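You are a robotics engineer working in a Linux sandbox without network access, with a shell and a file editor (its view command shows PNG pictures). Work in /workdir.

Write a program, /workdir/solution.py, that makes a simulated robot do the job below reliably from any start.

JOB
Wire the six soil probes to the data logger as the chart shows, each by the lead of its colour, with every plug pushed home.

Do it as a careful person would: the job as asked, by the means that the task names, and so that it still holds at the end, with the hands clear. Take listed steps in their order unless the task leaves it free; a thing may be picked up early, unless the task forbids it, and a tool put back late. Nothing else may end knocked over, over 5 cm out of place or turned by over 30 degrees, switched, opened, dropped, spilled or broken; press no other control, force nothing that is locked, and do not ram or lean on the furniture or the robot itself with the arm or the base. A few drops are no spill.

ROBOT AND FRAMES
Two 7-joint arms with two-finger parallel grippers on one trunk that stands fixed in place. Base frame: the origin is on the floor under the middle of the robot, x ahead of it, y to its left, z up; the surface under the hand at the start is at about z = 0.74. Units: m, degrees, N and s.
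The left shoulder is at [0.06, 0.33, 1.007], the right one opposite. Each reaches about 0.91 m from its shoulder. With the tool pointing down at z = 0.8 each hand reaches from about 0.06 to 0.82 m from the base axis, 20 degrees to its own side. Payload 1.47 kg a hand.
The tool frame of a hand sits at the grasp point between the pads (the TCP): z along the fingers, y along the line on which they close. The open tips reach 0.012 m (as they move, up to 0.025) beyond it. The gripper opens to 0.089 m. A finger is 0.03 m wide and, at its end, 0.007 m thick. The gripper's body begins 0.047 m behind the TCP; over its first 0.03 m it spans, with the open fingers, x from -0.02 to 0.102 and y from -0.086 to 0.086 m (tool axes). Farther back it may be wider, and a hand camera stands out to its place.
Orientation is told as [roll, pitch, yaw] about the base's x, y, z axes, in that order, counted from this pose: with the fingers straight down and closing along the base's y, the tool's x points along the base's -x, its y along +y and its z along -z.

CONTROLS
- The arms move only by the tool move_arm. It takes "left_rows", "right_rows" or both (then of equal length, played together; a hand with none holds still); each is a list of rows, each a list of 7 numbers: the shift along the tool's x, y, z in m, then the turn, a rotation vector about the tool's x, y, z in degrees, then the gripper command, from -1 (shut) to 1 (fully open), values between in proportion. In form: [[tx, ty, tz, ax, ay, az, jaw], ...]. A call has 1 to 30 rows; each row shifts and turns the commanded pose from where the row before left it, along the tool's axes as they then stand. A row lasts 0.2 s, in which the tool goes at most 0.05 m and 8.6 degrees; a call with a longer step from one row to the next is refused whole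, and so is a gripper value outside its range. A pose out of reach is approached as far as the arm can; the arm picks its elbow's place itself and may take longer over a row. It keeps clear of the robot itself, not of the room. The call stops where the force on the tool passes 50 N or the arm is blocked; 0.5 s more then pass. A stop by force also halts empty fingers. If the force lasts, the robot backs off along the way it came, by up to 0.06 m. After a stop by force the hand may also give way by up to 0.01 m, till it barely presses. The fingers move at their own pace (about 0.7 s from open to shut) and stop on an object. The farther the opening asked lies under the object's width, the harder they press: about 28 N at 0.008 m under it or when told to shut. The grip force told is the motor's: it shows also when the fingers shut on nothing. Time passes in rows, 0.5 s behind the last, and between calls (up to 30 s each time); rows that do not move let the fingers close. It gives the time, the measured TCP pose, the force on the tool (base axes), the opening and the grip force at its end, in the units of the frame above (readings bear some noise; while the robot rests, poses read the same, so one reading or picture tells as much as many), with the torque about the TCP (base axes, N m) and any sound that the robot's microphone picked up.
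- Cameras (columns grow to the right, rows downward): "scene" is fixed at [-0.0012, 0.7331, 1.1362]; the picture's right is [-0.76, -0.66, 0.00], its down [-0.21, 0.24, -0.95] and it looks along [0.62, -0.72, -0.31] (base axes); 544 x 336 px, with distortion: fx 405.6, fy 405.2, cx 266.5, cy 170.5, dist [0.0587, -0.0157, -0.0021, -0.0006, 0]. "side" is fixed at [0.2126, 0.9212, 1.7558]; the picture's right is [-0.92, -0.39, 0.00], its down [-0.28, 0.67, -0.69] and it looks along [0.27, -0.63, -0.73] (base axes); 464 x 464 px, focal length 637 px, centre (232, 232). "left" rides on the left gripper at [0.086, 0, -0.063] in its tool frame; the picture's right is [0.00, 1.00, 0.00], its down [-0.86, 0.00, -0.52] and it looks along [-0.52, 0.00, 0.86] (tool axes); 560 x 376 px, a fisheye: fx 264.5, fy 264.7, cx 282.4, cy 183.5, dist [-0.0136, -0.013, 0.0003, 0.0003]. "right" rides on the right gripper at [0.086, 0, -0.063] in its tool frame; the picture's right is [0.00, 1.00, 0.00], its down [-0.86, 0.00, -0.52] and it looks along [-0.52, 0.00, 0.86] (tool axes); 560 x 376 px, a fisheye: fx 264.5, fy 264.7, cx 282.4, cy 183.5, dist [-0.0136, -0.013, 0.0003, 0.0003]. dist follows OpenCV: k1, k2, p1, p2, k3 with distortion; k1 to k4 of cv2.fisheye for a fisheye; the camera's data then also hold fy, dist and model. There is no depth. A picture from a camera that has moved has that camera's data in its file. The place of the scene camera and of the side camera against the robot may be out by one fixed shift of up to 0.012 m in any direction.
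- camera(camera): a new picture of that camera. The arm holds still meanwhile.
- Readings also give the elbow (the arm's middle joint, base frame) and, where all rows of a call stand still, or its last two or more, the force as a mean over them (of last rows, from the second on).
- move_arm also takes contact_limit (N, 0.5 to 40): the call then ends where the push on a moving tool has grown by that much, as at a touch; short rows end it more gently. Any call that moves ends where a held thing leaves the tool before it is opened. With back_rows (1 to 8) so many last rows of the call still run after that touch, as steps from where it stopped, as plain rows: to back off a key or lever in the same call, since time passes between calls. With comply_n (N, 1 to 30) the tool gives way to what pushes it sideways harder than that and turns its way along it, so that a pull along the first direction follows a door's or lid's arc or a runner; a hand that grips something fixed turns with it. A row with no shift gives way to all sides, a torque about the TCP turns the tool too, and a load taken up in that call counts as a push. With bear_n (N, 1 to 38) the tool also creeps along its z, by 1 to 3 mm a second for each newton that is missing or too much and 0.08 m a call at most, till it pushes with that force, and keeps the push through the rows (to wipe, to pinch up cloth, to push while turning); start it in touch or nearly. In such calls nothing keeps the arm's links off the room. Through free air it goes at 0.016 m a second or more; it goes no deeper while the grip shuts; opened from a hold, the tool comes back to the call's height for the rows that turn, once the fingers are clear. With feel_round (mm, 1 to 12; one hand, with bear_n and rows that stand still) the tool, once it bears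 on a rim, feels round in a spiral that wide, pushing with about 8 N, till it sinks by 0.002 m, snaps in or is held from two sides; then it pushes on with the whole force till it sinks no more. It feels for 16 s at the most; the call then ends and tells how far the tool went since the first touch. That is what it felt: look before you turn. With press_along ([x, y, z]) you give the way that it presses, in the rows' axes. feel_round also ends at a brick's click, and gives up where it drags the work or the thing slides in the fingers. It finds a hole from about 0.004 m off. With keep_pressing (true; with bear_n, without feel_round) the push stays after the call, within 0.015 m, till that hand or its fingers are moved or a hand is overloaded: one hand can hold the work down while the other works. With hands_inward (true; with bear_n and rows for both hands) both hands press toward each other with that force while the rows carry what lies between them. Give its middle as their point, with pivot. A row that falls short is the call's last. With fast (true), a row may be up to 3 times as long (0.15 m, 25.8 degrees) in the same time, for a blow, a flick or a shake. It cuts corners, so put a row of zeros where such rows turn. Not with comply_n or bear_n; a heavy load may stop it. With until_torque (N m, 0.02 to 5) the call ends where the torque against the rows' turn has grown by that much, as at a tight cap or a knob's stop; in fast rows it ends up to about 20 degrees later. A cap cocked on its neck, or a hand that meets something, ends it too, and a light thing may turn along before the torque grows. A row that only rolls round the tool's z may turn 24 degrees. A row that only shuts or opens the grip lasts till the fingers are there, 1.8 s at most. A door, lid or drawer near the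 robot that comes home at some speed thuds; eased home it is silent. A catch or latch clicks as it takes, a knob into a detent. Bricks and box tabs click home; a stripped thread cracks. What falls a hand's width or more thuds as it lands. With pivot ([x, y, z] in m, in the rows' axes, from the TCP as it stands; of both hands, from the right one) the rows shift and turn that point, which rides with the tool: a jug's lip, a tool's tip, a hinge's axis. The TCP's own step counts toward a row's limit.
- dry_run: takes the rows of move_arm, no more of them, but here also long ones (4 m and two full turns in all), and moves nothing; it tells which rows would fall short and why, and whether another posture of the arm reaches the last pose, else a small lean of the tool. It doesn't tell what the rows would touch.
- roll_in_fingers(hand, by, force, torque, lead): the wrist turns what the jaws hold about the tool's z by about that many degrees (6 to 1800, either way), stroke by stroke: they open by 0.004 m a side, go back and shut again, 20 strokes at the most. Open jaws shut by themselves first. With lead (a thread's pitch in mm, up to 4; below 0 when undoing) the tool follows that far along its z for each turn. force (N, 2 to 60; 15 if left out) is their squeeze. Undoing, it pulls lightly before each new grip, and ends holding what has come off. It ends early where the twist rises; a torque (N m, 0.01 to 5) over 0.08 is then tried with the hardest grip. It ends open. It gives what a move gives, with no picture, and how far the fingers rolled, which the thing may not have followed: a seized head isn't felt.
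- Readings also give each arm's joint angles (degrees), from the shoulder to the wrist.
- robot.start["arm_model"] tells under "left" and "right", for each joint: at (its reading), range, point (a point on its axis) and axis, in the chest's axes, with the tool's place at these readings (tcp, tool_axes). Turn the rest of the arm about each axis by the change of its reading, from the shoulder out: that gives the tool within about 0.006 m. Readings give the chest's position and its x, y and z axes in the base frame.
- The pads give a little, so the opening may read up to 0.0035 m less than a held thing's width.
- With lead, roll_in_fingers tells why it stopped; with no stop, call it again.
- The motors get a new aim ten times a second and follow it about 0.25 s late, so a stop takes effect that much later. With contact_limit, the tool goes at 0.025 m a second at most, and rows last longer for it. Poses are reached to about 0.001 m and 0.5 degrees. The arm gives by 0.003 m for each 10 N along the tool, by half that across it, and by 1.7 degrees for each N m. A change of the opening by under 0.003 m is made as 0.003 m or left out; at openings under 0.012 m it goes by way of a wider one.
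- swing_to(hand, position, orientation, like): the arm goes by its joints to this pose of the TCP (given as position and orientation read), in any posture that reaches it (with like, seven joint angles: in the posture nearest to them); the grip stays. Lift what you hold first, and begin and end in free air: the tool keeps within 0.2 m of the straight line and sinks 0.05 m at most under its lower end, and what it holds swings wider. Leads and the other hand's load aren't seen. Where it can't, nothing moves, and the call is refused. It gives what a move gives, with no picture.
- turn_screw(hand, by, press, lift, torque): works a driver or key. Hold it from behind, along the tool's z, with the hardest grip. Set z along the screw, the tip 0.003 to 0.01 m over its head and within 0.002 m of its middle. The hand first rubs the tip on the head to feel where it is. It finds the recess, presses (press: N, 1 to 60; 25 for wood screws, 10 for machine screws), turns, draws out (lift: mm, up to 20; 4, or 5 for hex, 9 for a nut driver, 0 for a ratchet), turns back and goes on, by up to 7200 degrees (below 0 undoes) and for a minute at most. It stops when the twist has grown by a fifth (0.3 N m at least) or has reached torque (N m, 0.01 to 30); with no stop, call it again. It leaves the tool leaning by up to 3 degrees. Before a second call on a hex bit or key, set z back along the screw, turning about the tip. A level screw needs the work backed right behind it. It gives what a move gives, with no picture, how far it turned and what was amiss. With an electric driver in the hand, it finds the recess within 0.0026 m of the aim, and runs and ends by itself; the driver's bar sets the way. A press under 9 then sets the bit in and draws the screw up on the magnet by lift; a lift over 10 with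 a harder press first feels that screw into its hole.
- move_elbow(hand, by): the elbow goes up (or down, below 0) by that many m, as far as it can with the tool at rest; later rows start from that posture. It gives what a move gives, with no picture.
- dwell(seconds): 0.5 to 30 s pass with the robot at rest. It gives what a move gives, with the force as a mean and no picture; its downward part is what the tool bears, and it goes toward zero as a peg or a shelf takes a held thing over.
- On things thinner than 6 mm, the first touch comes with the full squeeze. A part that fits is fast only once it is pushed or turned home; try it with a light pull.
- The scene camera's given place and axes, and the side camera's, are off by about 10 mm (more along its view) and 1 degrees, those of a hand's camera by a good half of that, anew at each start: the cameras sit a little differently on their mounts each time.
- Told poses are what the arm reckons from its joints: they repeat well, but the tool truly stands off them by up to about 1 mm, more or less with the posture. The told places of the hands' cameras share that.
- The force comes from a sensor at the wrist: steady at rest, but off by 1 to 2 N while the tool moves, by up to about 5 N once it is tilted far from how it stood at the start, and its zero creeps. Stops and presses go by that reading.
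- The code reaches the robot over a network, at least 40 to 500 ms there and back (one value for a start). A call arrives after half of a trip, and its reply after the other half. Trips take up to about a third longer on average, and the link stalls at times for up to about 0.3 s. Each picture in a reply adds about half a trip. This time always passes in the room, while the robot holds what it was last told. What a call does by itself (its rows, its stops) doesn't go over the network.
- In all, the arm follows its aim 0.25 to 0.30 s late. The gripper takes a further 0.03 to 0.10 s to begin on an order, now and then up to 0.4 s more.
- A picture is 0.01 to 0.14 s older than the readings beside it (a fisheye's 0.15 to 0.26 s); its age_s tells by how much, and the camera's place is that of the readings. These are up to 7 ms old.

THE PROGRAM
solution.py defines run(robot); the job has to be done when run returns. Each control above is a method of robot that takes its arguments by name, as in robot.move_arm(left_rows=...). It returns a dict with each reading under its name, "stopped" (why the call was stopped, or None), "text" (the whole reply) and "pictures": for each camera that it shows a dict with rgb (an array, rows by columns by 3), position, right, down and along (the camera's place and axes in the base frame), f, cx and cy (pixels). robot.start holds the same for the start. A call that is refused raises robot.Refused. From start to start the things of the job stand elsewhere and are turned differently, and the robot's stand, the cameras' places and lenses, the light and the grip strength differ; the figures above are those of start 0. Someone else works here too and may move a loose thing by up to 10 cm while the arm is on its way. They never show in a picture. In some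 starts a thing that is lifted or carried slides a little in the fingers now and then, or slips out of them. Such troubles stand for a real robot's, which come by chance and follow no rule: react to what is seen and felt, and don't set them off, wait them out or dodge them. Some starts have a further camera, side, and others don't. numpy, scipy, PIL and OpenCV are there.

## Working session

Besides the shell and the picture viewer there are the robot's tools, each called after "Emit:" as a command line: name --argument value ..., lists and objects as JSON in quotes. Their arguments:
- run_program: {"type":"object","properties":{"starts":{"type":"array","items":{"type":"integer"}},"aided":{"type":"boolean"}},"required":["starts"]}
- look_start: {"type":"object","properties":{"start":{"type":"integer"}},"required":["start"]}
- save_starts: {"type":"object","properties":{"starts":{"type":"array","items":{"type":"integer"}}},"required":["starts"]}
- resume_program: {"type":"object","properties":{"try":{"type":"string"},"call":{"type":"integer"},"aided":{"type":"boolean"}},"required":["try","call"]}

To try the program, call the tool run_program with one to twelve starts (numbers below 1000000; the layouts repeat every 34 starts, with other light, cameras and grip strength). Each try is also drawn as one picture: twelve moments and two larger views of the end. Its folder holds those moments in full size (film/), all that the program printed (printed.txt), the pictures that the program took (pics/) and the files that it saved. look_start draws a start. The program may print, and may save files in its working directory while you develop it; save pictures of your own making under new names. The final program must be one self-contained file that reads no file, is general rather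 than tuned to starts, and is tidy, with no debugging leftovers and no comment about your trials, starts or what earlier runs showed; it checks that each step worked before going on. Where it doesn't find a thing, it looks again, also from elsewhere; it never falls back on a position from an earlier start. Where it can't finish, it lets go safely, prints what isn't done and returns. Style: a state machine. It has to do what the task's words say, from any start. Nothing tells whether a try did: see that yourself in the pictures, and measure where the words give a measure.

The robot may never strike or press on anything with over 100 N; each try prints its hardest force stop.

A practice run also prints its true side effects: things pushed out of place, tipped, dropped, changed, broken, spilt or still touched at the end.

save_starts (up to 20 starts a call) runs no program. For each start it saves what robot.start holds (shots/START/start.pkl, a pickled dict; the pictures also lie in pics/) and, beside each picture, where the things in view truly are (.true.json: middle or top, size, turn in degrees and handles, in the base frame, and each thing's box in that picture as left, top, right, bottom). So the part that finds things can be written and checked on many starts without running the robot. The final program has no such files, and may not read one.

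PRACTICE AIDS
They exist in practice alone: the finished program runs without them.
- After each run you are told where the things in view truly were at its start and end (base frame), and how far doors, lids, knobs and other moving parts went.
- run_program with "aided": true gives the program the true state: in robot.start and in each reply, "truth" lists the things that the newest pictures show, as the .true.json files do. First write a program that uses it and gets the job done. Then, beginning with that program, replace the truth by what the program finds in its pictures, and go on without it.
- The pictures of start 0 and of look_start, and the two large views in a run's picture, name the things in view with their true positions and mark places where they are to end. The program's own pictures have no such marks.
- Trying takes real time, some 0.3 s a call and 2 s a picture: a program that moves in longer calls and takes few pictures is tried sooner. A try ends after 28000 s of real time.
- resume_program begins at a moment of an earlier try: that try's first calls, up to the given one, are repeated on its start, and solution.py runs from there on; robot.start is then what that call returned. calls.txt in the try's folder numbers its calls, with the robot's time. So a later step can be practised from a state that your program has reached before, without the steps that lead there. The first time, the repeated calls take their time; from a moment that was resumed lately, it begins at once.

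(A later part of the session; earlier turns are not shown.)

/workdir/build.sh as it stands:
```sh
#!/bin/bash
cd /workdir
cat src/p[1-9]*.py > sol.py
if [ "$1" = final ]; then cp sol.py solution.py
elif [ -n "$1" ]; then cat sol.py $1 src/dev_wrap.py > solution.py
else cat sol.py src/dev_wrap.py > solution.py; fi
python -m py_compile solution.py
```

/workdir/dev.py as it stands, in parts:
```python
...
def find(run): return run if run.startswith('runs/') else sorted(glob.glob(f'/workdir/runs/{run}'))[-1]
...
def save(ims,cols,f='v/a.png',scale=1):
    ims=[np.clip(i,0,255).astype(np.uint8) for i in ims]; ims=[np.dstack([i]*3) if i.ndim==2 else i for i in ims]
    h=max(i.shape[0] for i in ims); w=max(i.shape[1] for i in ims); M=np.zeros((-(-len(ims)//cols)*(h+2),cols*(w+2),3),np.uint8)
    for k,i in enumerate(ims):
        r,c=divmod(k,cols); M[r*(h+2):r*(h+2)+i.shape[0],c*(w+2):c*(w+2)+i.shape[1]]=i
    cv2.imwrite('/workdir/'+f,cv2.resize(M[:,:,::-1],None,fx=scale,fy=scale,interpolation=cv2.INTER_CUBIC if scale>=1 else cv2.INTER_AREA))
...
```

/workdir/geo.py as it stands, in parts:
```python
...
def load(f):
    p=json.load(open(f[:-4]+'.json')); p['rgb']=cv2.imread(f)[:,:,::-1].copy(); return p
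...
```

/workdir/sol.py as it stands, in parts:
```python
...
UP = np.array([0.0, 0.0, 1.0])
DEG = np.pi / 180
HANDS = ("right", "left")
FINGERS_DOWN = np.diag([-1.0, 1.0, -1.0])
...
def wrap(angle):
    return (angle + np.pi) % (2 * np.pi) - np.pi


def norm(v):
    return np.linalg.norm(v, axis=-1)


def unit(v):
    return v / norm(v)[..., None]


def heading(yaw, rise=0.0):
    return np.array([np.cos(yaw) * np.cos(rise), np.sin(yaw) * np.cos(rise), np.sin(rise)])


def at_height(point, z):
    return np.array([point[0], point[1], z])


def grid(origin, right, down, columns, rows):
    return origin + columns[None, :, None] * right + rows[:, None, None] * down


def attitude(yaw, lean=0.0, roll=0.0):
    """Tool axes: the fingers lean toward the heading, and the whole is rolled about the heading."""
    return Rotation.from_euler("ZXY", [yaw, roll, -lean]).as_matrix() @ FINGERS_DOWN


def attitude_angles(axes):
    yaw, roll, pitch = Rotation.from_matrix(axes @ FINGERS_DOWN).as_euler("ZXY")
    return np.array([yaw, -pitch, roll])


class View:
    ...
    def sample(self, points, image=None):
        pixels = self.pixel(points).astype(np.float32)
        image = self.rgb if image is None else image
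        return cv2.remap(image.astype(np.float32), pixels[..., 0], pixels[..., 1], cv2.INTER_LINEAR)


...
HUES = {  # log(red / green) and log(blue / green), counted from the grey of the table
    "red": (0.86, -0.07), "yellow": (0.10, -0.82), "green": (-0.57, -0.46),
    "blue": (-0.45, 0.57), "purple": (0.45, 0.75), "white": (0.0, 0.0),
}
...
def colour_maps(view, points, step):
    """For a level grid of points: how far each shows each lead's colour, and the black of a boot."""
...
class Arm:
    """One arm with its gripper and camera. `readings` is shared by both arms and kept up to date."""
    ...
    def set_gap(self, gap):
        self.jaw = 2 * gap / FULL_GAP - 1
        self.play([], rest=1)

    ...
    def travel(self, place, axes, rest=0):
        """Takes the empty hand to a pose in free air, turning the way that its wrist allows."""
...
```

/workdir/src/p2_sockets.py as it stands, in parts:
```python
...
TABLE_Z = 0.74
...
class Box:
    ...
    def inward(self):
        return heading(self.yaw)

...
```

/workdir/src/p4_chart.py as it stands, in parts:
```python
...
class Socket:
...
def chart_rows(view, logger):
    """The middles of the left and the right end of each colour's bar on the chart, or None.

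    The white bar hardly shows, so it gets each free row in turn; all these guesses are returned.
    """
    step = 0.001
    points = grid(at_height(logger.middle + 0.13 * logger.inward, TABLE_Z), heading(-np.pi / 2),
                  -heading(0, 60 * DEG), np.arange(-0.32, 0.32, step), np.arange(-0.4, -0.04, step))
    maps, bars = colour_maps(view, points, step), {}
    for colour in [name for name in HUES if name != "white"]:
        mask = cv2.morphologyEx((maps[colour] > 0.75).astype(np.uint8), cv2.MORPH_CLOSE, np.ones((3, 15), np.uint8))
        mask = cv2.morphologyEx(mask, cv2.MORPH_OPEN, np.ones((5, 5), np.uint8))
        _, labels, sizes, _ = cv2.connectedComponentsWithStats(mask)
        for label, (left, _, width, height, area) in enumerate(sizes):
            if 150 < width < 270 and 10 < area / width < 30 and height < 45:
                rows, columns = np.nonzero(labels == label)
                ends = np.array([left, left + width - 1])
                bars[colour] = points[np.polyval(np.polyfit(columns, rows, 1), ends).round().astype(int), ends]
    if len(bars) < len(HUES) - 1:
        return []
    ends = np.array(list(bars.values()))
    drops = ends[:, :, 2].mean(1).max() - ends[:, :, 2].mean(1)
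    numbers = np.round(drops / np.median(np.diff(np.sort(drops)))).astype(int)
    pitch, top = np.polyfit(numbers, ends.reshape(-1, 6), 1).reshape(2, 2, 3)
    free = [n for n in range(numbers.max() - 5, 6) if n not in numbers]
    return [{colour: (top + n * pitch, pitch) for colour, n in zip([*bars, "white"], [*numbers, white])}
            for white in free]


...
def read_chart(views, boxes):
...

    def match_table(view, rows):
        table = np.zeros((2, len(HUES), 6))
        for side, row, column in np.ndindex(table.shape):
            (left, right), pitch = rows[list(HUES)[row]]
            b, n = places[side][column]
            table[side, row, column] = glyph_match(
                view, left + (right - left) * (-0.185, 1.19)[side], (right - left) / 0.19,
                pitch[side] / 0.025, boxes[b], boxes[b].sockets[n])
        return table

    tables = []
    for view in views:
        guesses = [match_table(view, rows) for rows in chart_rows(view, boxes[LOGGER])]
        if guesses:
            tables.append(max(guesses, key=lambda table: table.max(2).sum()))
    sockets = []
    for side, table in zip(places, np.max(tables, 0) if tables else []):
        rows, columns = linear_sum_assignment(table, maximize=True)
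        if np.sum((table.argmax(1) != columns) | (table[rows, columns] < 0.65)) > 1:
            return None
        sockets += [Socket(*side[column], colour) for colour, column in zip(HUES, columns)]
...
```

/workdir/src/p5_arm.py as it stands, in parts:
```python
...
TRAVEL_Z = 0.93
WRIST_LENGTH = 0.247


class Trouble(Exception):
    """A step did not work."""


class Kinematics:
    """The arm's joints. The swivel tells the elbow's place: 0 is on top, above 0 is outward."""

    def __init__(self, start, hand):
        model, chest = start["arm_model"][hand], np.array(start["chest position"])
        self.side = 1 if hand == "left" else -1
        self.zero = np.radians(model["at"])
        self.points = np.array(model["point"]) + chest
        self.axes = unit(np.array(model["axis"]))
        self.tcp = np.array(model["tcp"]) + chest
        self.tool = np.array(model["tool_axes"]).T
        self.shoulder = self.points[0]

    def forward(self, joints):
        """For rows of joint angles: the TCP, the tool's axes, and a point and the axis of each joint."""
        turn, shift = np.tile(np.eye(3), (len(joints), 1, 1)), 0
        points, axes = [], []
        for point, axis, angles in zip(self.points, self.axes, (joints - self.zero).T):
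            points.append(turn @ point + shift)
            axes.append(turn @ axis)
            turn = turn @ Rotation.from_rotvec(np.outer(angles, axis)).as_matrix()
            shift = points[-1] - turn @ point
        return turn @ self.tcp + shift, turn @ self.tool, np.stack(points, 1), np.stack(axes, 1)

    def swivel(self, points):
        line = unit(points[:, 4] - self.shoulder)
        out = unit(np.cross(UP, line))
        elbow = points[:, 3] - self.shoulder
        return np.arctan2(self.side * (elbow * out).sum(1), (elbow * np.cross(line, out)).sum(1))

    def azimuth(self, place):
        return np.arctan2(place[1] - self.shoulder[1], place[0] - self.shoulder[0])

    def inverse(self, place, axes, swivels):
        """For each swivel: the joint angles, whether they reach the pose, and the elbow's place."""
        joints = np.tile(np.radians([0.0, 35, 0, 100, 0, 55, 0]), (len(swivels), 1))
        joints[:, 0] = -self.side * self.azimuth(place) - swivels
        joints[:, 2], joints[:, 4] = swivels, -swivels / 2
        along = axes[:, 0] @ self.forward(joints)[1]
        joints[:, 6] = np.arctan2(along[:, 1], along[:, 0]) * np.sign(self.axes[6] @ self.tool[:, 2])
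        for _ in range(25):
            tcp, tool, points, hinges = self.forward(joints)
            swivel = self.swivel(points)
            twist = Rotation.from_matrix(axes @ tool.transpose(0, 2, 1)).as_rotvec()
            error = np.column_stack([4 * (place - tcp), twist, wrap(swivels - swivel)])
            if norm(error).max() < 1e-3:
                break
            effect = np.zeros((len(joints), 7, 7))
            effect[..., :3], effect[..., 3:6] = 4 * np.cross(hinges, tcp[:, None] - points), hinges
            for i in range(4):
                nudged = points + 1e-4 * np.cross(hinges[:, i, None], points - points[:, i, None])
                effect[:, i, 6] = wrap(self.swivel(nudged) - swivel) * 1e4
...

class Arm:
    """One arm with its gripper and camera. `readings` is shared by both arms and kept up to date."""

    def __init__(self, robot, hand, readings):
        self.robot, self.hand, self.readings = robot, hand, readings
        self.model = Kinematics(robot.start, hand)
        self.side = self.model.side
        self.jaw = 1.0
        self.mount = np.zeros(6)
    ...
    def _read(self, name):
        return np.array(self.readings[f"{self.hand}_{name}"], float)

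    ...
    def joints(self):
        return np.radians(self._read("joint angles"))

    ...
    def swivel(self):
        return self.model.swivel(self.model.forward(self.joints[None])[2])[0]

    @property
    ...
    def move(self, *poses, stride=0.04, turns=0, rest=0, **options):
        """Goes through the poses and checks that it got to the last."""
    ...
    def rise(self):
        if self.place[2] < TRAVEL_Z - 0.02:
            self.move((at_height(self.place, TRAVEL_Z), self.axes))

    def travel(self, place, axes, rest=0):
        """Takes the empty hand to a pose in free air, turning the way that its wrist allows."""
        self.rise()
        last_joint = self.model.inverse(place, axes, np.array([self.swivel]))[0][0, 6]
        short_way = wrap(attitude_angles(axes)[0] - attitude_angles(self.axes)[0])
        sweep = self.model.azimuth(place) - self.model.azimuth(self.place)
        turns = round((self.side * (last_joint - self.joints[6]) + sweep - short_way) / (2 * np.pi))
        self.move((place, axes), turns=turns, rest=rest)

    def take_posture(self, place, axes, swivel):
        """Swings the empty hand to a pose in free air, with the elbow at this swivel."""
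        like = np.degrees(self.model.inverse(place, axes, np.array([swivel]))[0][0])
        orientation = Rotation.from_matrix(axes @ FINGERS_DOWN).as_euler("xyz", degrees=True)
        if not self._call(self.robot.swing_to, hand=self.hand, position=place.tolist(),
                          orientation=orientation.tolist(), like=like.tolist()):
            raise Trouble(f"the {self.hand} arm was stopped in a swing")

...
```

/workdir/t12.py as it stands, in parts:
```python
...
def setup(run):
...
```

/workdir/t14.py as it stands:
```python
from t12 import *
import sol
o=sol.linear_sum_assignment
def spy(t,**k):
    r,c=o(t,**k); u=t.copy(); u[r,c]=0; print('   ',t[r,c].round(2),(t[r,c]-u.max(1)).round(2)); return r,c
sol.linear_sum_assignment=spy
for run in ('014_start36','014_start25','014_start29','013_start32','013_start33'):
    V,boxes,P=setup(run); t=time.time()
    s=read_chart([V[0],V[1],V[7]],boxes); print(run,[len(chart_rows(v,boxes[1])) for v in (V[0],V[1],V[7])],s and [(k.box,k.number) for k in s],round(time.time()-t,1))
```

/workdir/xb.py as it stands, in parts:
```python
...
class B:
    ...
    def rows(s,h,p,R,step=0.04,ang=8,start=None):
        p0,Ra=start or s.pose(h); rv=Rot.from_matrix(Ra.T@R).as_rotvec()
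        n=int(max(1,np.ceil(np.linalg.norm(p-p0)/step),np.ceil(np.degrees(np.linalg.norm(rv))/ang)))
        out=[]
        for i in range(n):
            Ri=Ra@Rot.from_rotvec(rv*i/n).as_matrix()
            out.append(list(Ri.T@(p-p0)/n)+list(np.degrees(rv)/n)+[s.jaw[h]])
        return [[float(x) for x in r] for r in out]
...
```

```bash
cd /workdir && cat > t15.py <<'E'
from t12 import *
ims=[]
for run in ('014_start36','014_start25','013_start32'):
    V,boxes,P=setup(run); v=V[0]; lg=boxes[1]
    points = grid(at_height(lg.middle + 0.13 * lg.inward, TABLE_Z), heading(-np.pi / 2), -heading(0, 60 * DEG), np.arange(-0.25, 0.25, .001), np.arange(-0.33, -0.04, .001))
    m=colour_maps(v,points,.001); ims.append(np.dstack([m['red']+m['yellow']+m['purple'],m['yellow']+m['green'],m['blue']+m['purple']])*255)
    log=np.log(v.sample(points)+6)-v.grey; print((log[...,[0,2]]-log[...,[1]])[::6,220].round(2).T)
save(ims,3)
E
python t15.py | tail -7
```

```text
   0.    0.02  0.01  0.01  0.01  0.02  0.22  0.16  0.17  0.05 -0.01 -0.11 -0.1  -0.06 -0.07 -0.06 -0.05]
 [-0.24 -0.25 -0.22 -0.23 -0.15 -0.03 -0.01 -0.01 -0.01 -0.    0.01 -0.01 -0.02 -0.01 -0.03 -0.03 -0.03 -0.03 -0.02 -0.48 -0.94 -1.01 -0.26 -0.07 -0.18 -0.21 -0.38 -0.03  0.18  0.45  0.27  0.24
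   0.01 -0.    0.   -0.02 -0.01  0.03  0.41  0.34  0.36  0.09 -0.03 -0.11 -0.12 -0.14 -0.15 -0.12 -0.11]]
[[ 0.07  0.08  0.07  0.09  0.08  0.04  0.01  0.02  0.01  0.03  0.01  0.03  0.03  0.02  0.11  0.8   0.94  0.8   0.07  0.08  0.15  0.17  0.08 -0.03 -0.24 -0.3  -0.54 -0.05 -0.06 -0.19 -0.1  -0.12
  -0.01  0.01  0.02  0.    0.03  0.02  0.18  0.09  0.26  0.01 -0.05 -0.11 -0.09 -0.07 -0.07 -0.06 -0.04]
 [-0.21 -0.21 -0.22 -0.2  -0.21 -0.06  0.    0.    0.   -0.04  0.01 -0.02  0.01  0.   -0.01 -0.1  -0.1  -0.06 -0.   -0.39 -0.98 -1.18 -0.35 -0.02 -0.21 -0.25 -0.45 -0.04  0.18  0.34  0.19  0.25
   0.02  0.02  0.01  0.01  0.02  0.08  0.36  0.22  0.5   0.03 -0.02 -0.1  -0.12 -0.13 -0.14 -0.12 -0.08]]
```

View /workdir/v/a.png

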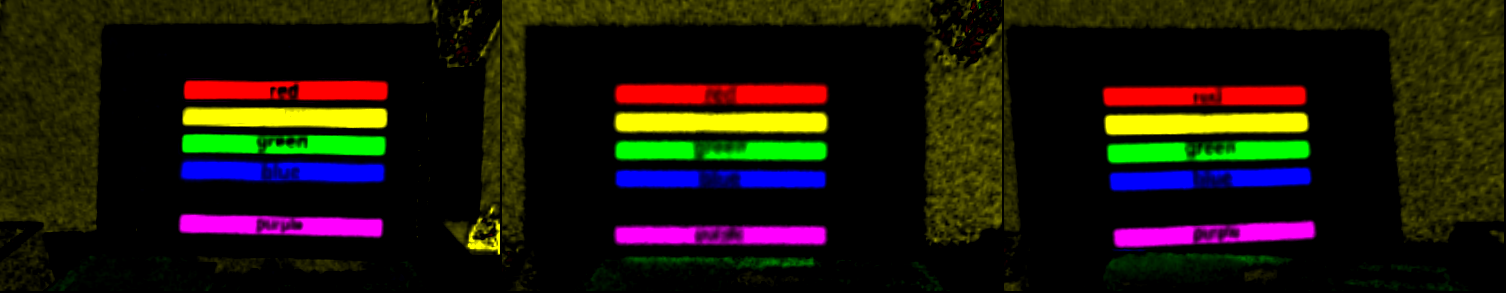

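```bash
cd /workdir && python - <<'E'
s=open('src/p4_chart.py').read()
s=s.replace("""        mask = cv2.morphologyEx((maps[colour] > 0.75).astype(np.uint8), cv2.MORPH_CLOSE, np.ones((3, 15), np.uint8))
        mask = cv2.morphologyEx(mask, cv2.MORPH_OPEN, np.ones((5, 5), np.uint8))
""","""        mask = cv2.morphologyEx((maps[colour] > 0.7).astype(np.uint8), cv2.MORPH_OPEN, np.ones((7, 25), np.uint8))
        mask = cv2.morphologyEx(mask, cv2.MORPH_CLOSE, np.ones((1, 75), np.uint8))
""")
s=s.replace("""    return [{colour: (top + n * pitch, pitch) for colour, n in zip([*bars, "white"], [*numbers, white])}
            for white in free]""","""    return [({**bars, "white": top + n * pitch}, pitch) for n in free]""")
s=s.replace('''    """The middles of the left and the right end of each colour's bar on the chart, or None.

    The white bar hardly shows, so it gets each free row in turn; all these guesses are returned.
''','''    """Guesses at the two ends of each colour's bar on the chart, and at the step from row to row.

    The white bar hardly shows, so there is one guess for each row that is left for it.
''')
s=s.replace("def match_table(view, rows):","def match_table(view, bars, pitch):").replace("(left, right), pitch = rows[list(HUES)[row]]","left, right = bars[list(HUES)[row]]").replace("[match_table(view, rows) for rows in","[match_table(view, *guess) for guess in")
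open('src/p4_chart.py','w').write(s)
E
./build.sh x_survey.py; python t14.py
```

```text
    [0.97 0.94 0.95 0.95 0.96 0.94] [0.28 0.12 0.18 0.16 0.15 0.12]
    [0.94 0.96 0.96 0.94 0.72 0.92] [0.13 0.15 0.17 0.12 0.05 0.04]
014_start36 [1, 1, 1] [(0, 0), (0, 1), (0, 2), (2, 0), (2, 2), (2, 1), (1, 1), (1, 0), (1, 3), (1, 2), (1, 4), (1, 5)] 1.2
    [0.95 0.95 0.93 0.94 0.95 0.95] [0.27 0.09 0.18 0.15 0.18 0.15]
    [0.97 0.96 0.97 0.95 0.94 0.96] [0.14 0.15 0.15 0.1  0.07 0.04]
014_start25 [1, 1, 1] [(0, 0), (0, 1), (0, 2), (2, 0), (2, 2), (2, 1), (1, 1), (1, 0), (1, 3), (1, 2), (1, 4), (1, 5)] 0.9
    [0.95 0.94 0.92 0.93 0.95 0.94] [0.32 0.12 0.19 0.16 0.11 0.07]
    [0.95 0.97 0.97 0.95 0.8  0.95] [0.15 0.19 0.25 0.12 0.06 0.06]
014_start29 [1, 1, 1] [(0, 0), (0, 1), (0, 2), (2, 0), (2, 2), (2, 1), (1, 1), (1, 0), (1, 3), (1, 2), (1, 4), (1, 5)] 0.9
    [0.94 0.91 0.89 0.83 0.85 0.86] [0.29 0.14 0.17 0.15 0.12 0.11]
    [0.96 0.97 0.97 0.97 0.96 0.96] [0.14 0.17 0.24 0.1  0.06 0.05]
013_start32 [1, 1, 1] [(0, 0), (0, 1), (0, 2), (2, 0), (2, 2), (2, 1), (1, 1), (1, 0), (1, 3), (1, 2), (1, 4), (1, 5)] 0.9
    [0.94 0.94 0.92 0.93 0.95 0.92] [0.31 0.14 0.18 0.16 0.19 0.11]
    [0.94 0.94 0.94 0.94 0.83 0.93] [0.17 0.21 0.25 0.13 0.14 0.04]
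013_start33 [1, 1, 1] [(0, 0), (0, 1), (0, 2), (2, 0), (2, 2), (2, 1), (1, 1), (1, 0), (1, 3), (1, 2), (1, 4), (1, 5)] 0.9
```

```bash
cd /workdir
cat > x_shape.py <<'E'
def run(robot):
    rd = dict(robot.start); a = Arm(robot, 'left', rd)
    a.set_gap(0.022)
    for yaw in (131, 41):
        a.travel(np.array([0.30, 0.39, 0.94]), attitude(yaw*DEG), rest=2); robot.camera(camera='scene')
E
./build.sh x_shape.py
```

```text
(no output)
```

Emit:
run_program --starts '[0]'

```text
start 0: the program ran to its end; ended at 11 s after 5 calls; force stops 0; side effects: none; picture: runs/015_start0/film.png
truly, at the start (base frame, m): probe lead middle [0.404, 0.375, 0.74]; probe plug middle [0.433, 0.2, 0.746], turned -166.0 degrees; probe plug middle [0.465, 0.25, 0.747], turned -176.0 degrees; probe lead middle [0.588, 0.433, 0.742]; probe plug middle [0.529, 0.284, 0.746], turned 105.0 degrees; probe plug middle [0.566, 0.274, 0.746], turned 48.0 degrees; probe lead middle [0.492, 0.281, 0.744]; probe plug middle [0.523, 0.131, 0.746], turned 22.0 degrees; probe plug middle [0.563, 0.129, 0.746], turned 23.0 degrees; probe lead middle [0.423, -0.098, 0.742]; probe plug middle [0.425, 0.063, 0.746], turned 0.0 degrees; probe plug middle [0.463, 0.058, 0.746], turned 165.0 degrees; probe lead middle [0.551, -0.173, 0.743]; probe plug middle [0.515, -0.012, 0.746], turned 10.0 degrees; probe plug middle [0.538, -0.018, 0.746], turned 9.0 degrees; probe lead middle [0.58, -0.108, 0.746]
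truly, at the end (base frame, m): probe lead middle [0.404, 0.375, 0.74]; probe plug middle [0.433, 0.2, 0.746], turned -166.0 degrees; probe plug middle [0.465, 0.25, 0.747], turned -176.0 degrees; probe lead middle [0.588, 0.433, 0.742]; probe plug middle [0.529, 0.284, 0.746], turned 105.0 degrees; probe plug middle [0.566, 0.274, 0.746], turned 48.0 degrees; probe lead middle [0.492, 0.281, 0.744]; probe plug middle [0.523, 0.131, 0.746], turned 22.0 degrees; probe plug middle [0.563, 0.129, 0.746], turned 23.0 degrees; probe lead middle [0.423, -0.098, 0.742]; probe plug middle [0.425, 0.063, 0.746], turned 0.0 degrees; probe plug middle [0.463, 0.058, 0.746], turned 165.0 degrees; probe lead middle [0.551, -0.173, 0.743]; probe plug middle [0.515, -0.012, 0.746], turned 10.0 degrees; probe plug middle [0.538, -0.018, 0.746], turned 9.0 degrees; probe lead middle [0.58, -0.108, 0.746]
 6 calls 5 s
```

```bash
cd /workdir && cat > t16.py <<'E'
from dev import *; import geo
ims=[]
for f,yaw in zip(sorted(glob.glob(find('015_start0')+'/pics/*scene.png'))[1:],(131,41)):
    p=geo.load(f); G=grid(np.array([.30,.39,.94]),heading(-139*DEG),-UP,np.arange(-.13,.13,.0004),np.arange(-.19,.05,.0004))
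    q=(G-p['position'])@np.column_stack([p['right'],p['down'],p['along']])
    uv=cv2.projectPoints(q.reshape(-1,3),np.zeros(3),np.zeros(3),np.array([[p['f'],0,p['cx']],[0,p['fy'],p['cy']],[0,0,1]]),np.array(p['dist'],float))[0].reshape(*G.shape[:2],2).astype(np.float32)
    im=cv2.remap(p['rgb'],uv[...,0],uv[...,1],cv2.INTER_CUBIC); im=(255*(im/255)**.7); im[::25,::25]=(255,0,255); im[1::25,::25]=(255,0,255); im[475,::4]=im[::4,325]=(0,255,0); ims.append(im)
save(ims,2)
E
python t16.py
```

```text
(no output)
```

View /workdir/v/a.png

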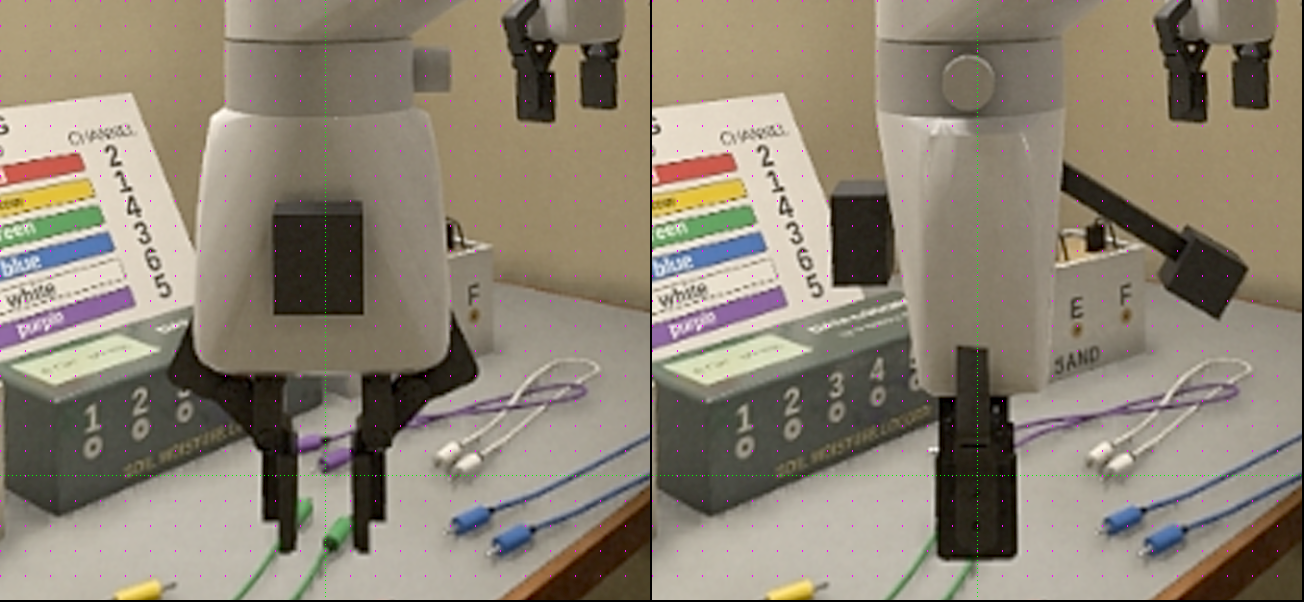

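```bash
cd /workdir
python - <<'E'
s=open('src/p5_arm.py').read()
a=s.index("class Kinematics"); b=s.index("class Arm:")
s=s[:a]+'''class Kinematics:
    """Where the elbow and the wrist stand for a pose of the tool.

    The swivel tells the elbow's place round the line from shoulder to wrist: 0 is on top, below 0 inward.
    """

    def __init__(self, start, hand):
        model = start["arm_model"][hand]
        points, axes = np.array(model["point"]), unit(np.array(model["axis"]))
        self.side = 1 if hand == "left" else -1
        self.shoulder = points[0] + start["chest position"]
        self.upper_arm, self.forearm = norm(points[3] - points[0]), norm(points[4] - points[3])
        self.crank = np.arccos(abs(unit(points[4] - points[3]) @ axes[4]))
        self.hand_length = abs((model["tcp"] - points[4]) @ axes[6])
        self.hand_offset = norm(np.cross(model["tcp"] - points[4], axes[6]))

    def azimuth(self, place):
        return np.arctan2(place[1] - self.shoulder[1], place[0] - self.shoulder[0])

    def solve(self, place, axes, swivel):
        """The last joint's angle, the distance from shoulder to wrist, and the elbow's place."""
        fingers = axes[:, 2]
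        top = place - self.hand_length * fingers - self.shoulder
        offset = unit(top)
        for _ in range(8):
            wrist = top - self.hand_offset * offset
            line, stretch = unit(wrist), norm(wrist)
            outward = unit(np.array([-line[1], line[0], 0]))
            bulge = np.cos(swivel) * np.cross(line, outward) + np.sin(swivel) * self.side * outward
            bend = np.arccos(np.clip((stretch ** 2 + self.forearm ** 2 - self.upper_arm ** 2)
                                     / (2 * stretch * self.forearm), -1, 1))
            ahead = np.cos(bend + self.crank) * line - np.sin(bend + self.crank) * bulge
            offset = unit(ahead - (ahead @ fingers) * fingers)
        elbow = self.shoulder + wrist - self.forearm * (np.cos(bend) * line - np.sin(bend) * bulge)
        return -self.side * np.arctan2(offset @ axes[:, 1], -offset @ axes[:, 0]) % (2 * np.pi) - np.pi, stretch, elbow

    def whole_turns(self, start, start_joint, goal, goal_joint):
        """The whole turns that the wrist's stop adds to the short way from one pose to another."""
        short_way = wrap(attitude_angles(goal[1])[0] - attitude_angles(start[1])[0])
        sweep = self.azimuth(goal[0]) - self.azimuth(start[0])
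        return round((self.side * (goal_joint - start_joint) + sweep - short_way) / (2 * np.pi))


'''+s[b:]
s=s.replace('''        return self.model.swivel(self.model.forward(self.joints[None])[2])[0]
''','''        pose, elbow = (self.place, self.axes), self._read("elbow")
        return min(np.arange(-100, 90, 5) * DEG, key=lambda swivel: norm(self.model.solve(*pose, swivel)[2] - elbow))
''')
a=s.index("        last_joint = self.model.inverse"); b=s.index("        orientation = Rotation.from_matrix(axes @ FINGERS_DOWN)")
s=s[:a]+'''        self.move((place, axes), turns=self.turns_to(place, axes, self.swivel), rest=rest)

    def turns_to(self, place, axes, swivel):
        last_joint = self.model.solve(place, axes, swivel)[0]
        return self.model.whole_turns((self.place, self.axes), self.joints[6], (place, axes), last_joint)

    def take_posture(self, posture, last_joint):
        """Swings the empty hand to a place in free air where the elbow can change sides."""
        self.rise()
        place = np.array([0.48, 0.08 * self.side, 0.98])
        last_joint = np.clip(last_joint, -135 * DEG, 135 * DEG)
        turn = last_joint - self.model.solve(place, attitude(0), posture.swivel)[0]
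        axes, like = attitude(self.side * turn), [*posture.joints, last_joint / DEG]
'''+s[b:]
s=s.replace("like=like.tolist()","like=[float(angle) for angle in like]")
s=s.replace('''class Trouble(Exception):''','''@dataclass(frozen=True)
class Posture:
    """A side for the elbow: its swivel, the span that counts as this side, and joint angles in degrees."""
    swivel: float
    span: tuple
    joints: tuple


ELBOW_IN = Posture(-60 * DEG, (-85 * DEG, -42 * DEG), (106, 52, -98, 106, 50, 86))
ELBOW_UP = {  # the right elbow never goes outward, as the wall is close on that side
    "right": Posture(-25 * DEG, (-42 * DEG, -14 * DEG), (107, 18, -83, 110, 19, 68)),
    "left": Posture(10 * DEG, (-6 * DEG, 35 * DEG), (25, 5, 5, 111, 0, 66)),
}


class Trouble(Exception):''')
s=s.replace("WRIST_LENGTH = 0.247\n","")
open('src/p5_arm.py','w').write(s)
E
./build.sh x_survey.py; cat > t17.py <<'E'
from dev import *
L=log('014_start29')+log('013_start33')[1:]
for h in HANDS:
  a=Arm(type('R',(),{'start':L[0][2]}),h,{}); print(a.model.__dict__)
  for n,k,r in L:
    if n=='move_arm' and h+'_rows' in k:
        a.readings=r; j,s,e=a.model.solve(a.place,a.axes,a.swivel); print(round(a.swivel/DEG),round(j/DEG),round(a.joints[6]/DEG),s.round(3),round(a.joints[3]/DEG),norm(e-a._read('elbow')).round(3),end=' | ')
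E
python t17.py
```

```text
{'side': -1, 'shoulder': array([ 0.0599, -0.3299,  1.0069]), 'upper_arm': np.float64(0.2976604105352272), 'forearm': np.float64(0.3511005696378176), 'crank': np.float64(0.2227165671783811), 'hand_length': np.float64(0.24677787920775865), 'hand_offset': np.float64(0.07604168813039898)}
-45 -138 -137 0.387 130 0.003 | -50 -122 -120 0.436 119 0.007 | -40 -112 -113 0.503 102 0.002 | -25 -145 -144 0.467 111 0.004 | -20 -142 -142 0.489 105 0.007 | -35 -100 -101 0.515 98 0.005 | -35 -71 -72 0.475 109 0.002 | -60 130 129 0.308 147 0.01 | 0 -78 -79 0.395 129 0.01 | 10 -73 -73 0.47 110 0.001 | 15 -78 -78 0.525 95 0.002 | 15 -118 -118 0.493 104 0.003 | 15 -121 -120 0.515 98 0.008 | 15 -70 -69 0.535 92 0.004 | 10 -43 -43 0.488 106 0.001 | -5 -137 -136 0.305 148 0.006 | {'side': 1, 'shoulder': array([0.0599, 0.3301, 1.0069]), 'upper_arm': np.float64(0.29768874684811314), 'forearm': np.float64(0.3511280250848684), 'crank': np.float64(0.22241644159607057), 'hand_length': np.float64(0.24678673539970566), 'hand_offset': np.float64(0.07602681915453045)}
60 -120 -119 0.347 139 0.004 | -10 -100 -102 0.215 166 0.009 | -5 -108 -106 0.291 150 0.007 | 5 -146 -146 0.337 141 0.002 | 5 -155 -156 0.393 129 0.007 | 0 -106 -105 0.337 141 0.005 | 0 -79 -78 0.309 147 0.005 | -50 169 169 0.342 140 0.002 | -10 -101 -98 0.248 160 0.002 | 0 -107 -110 0.322 144 0.011 | 0 -161 -159 0.375 133 0.007 | 0 -159 -159 0.431 120 0.0 | 0 -108 -108 0.372 134 0.001 | 0 -82 -82 0.342 140 0.002 | 
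```

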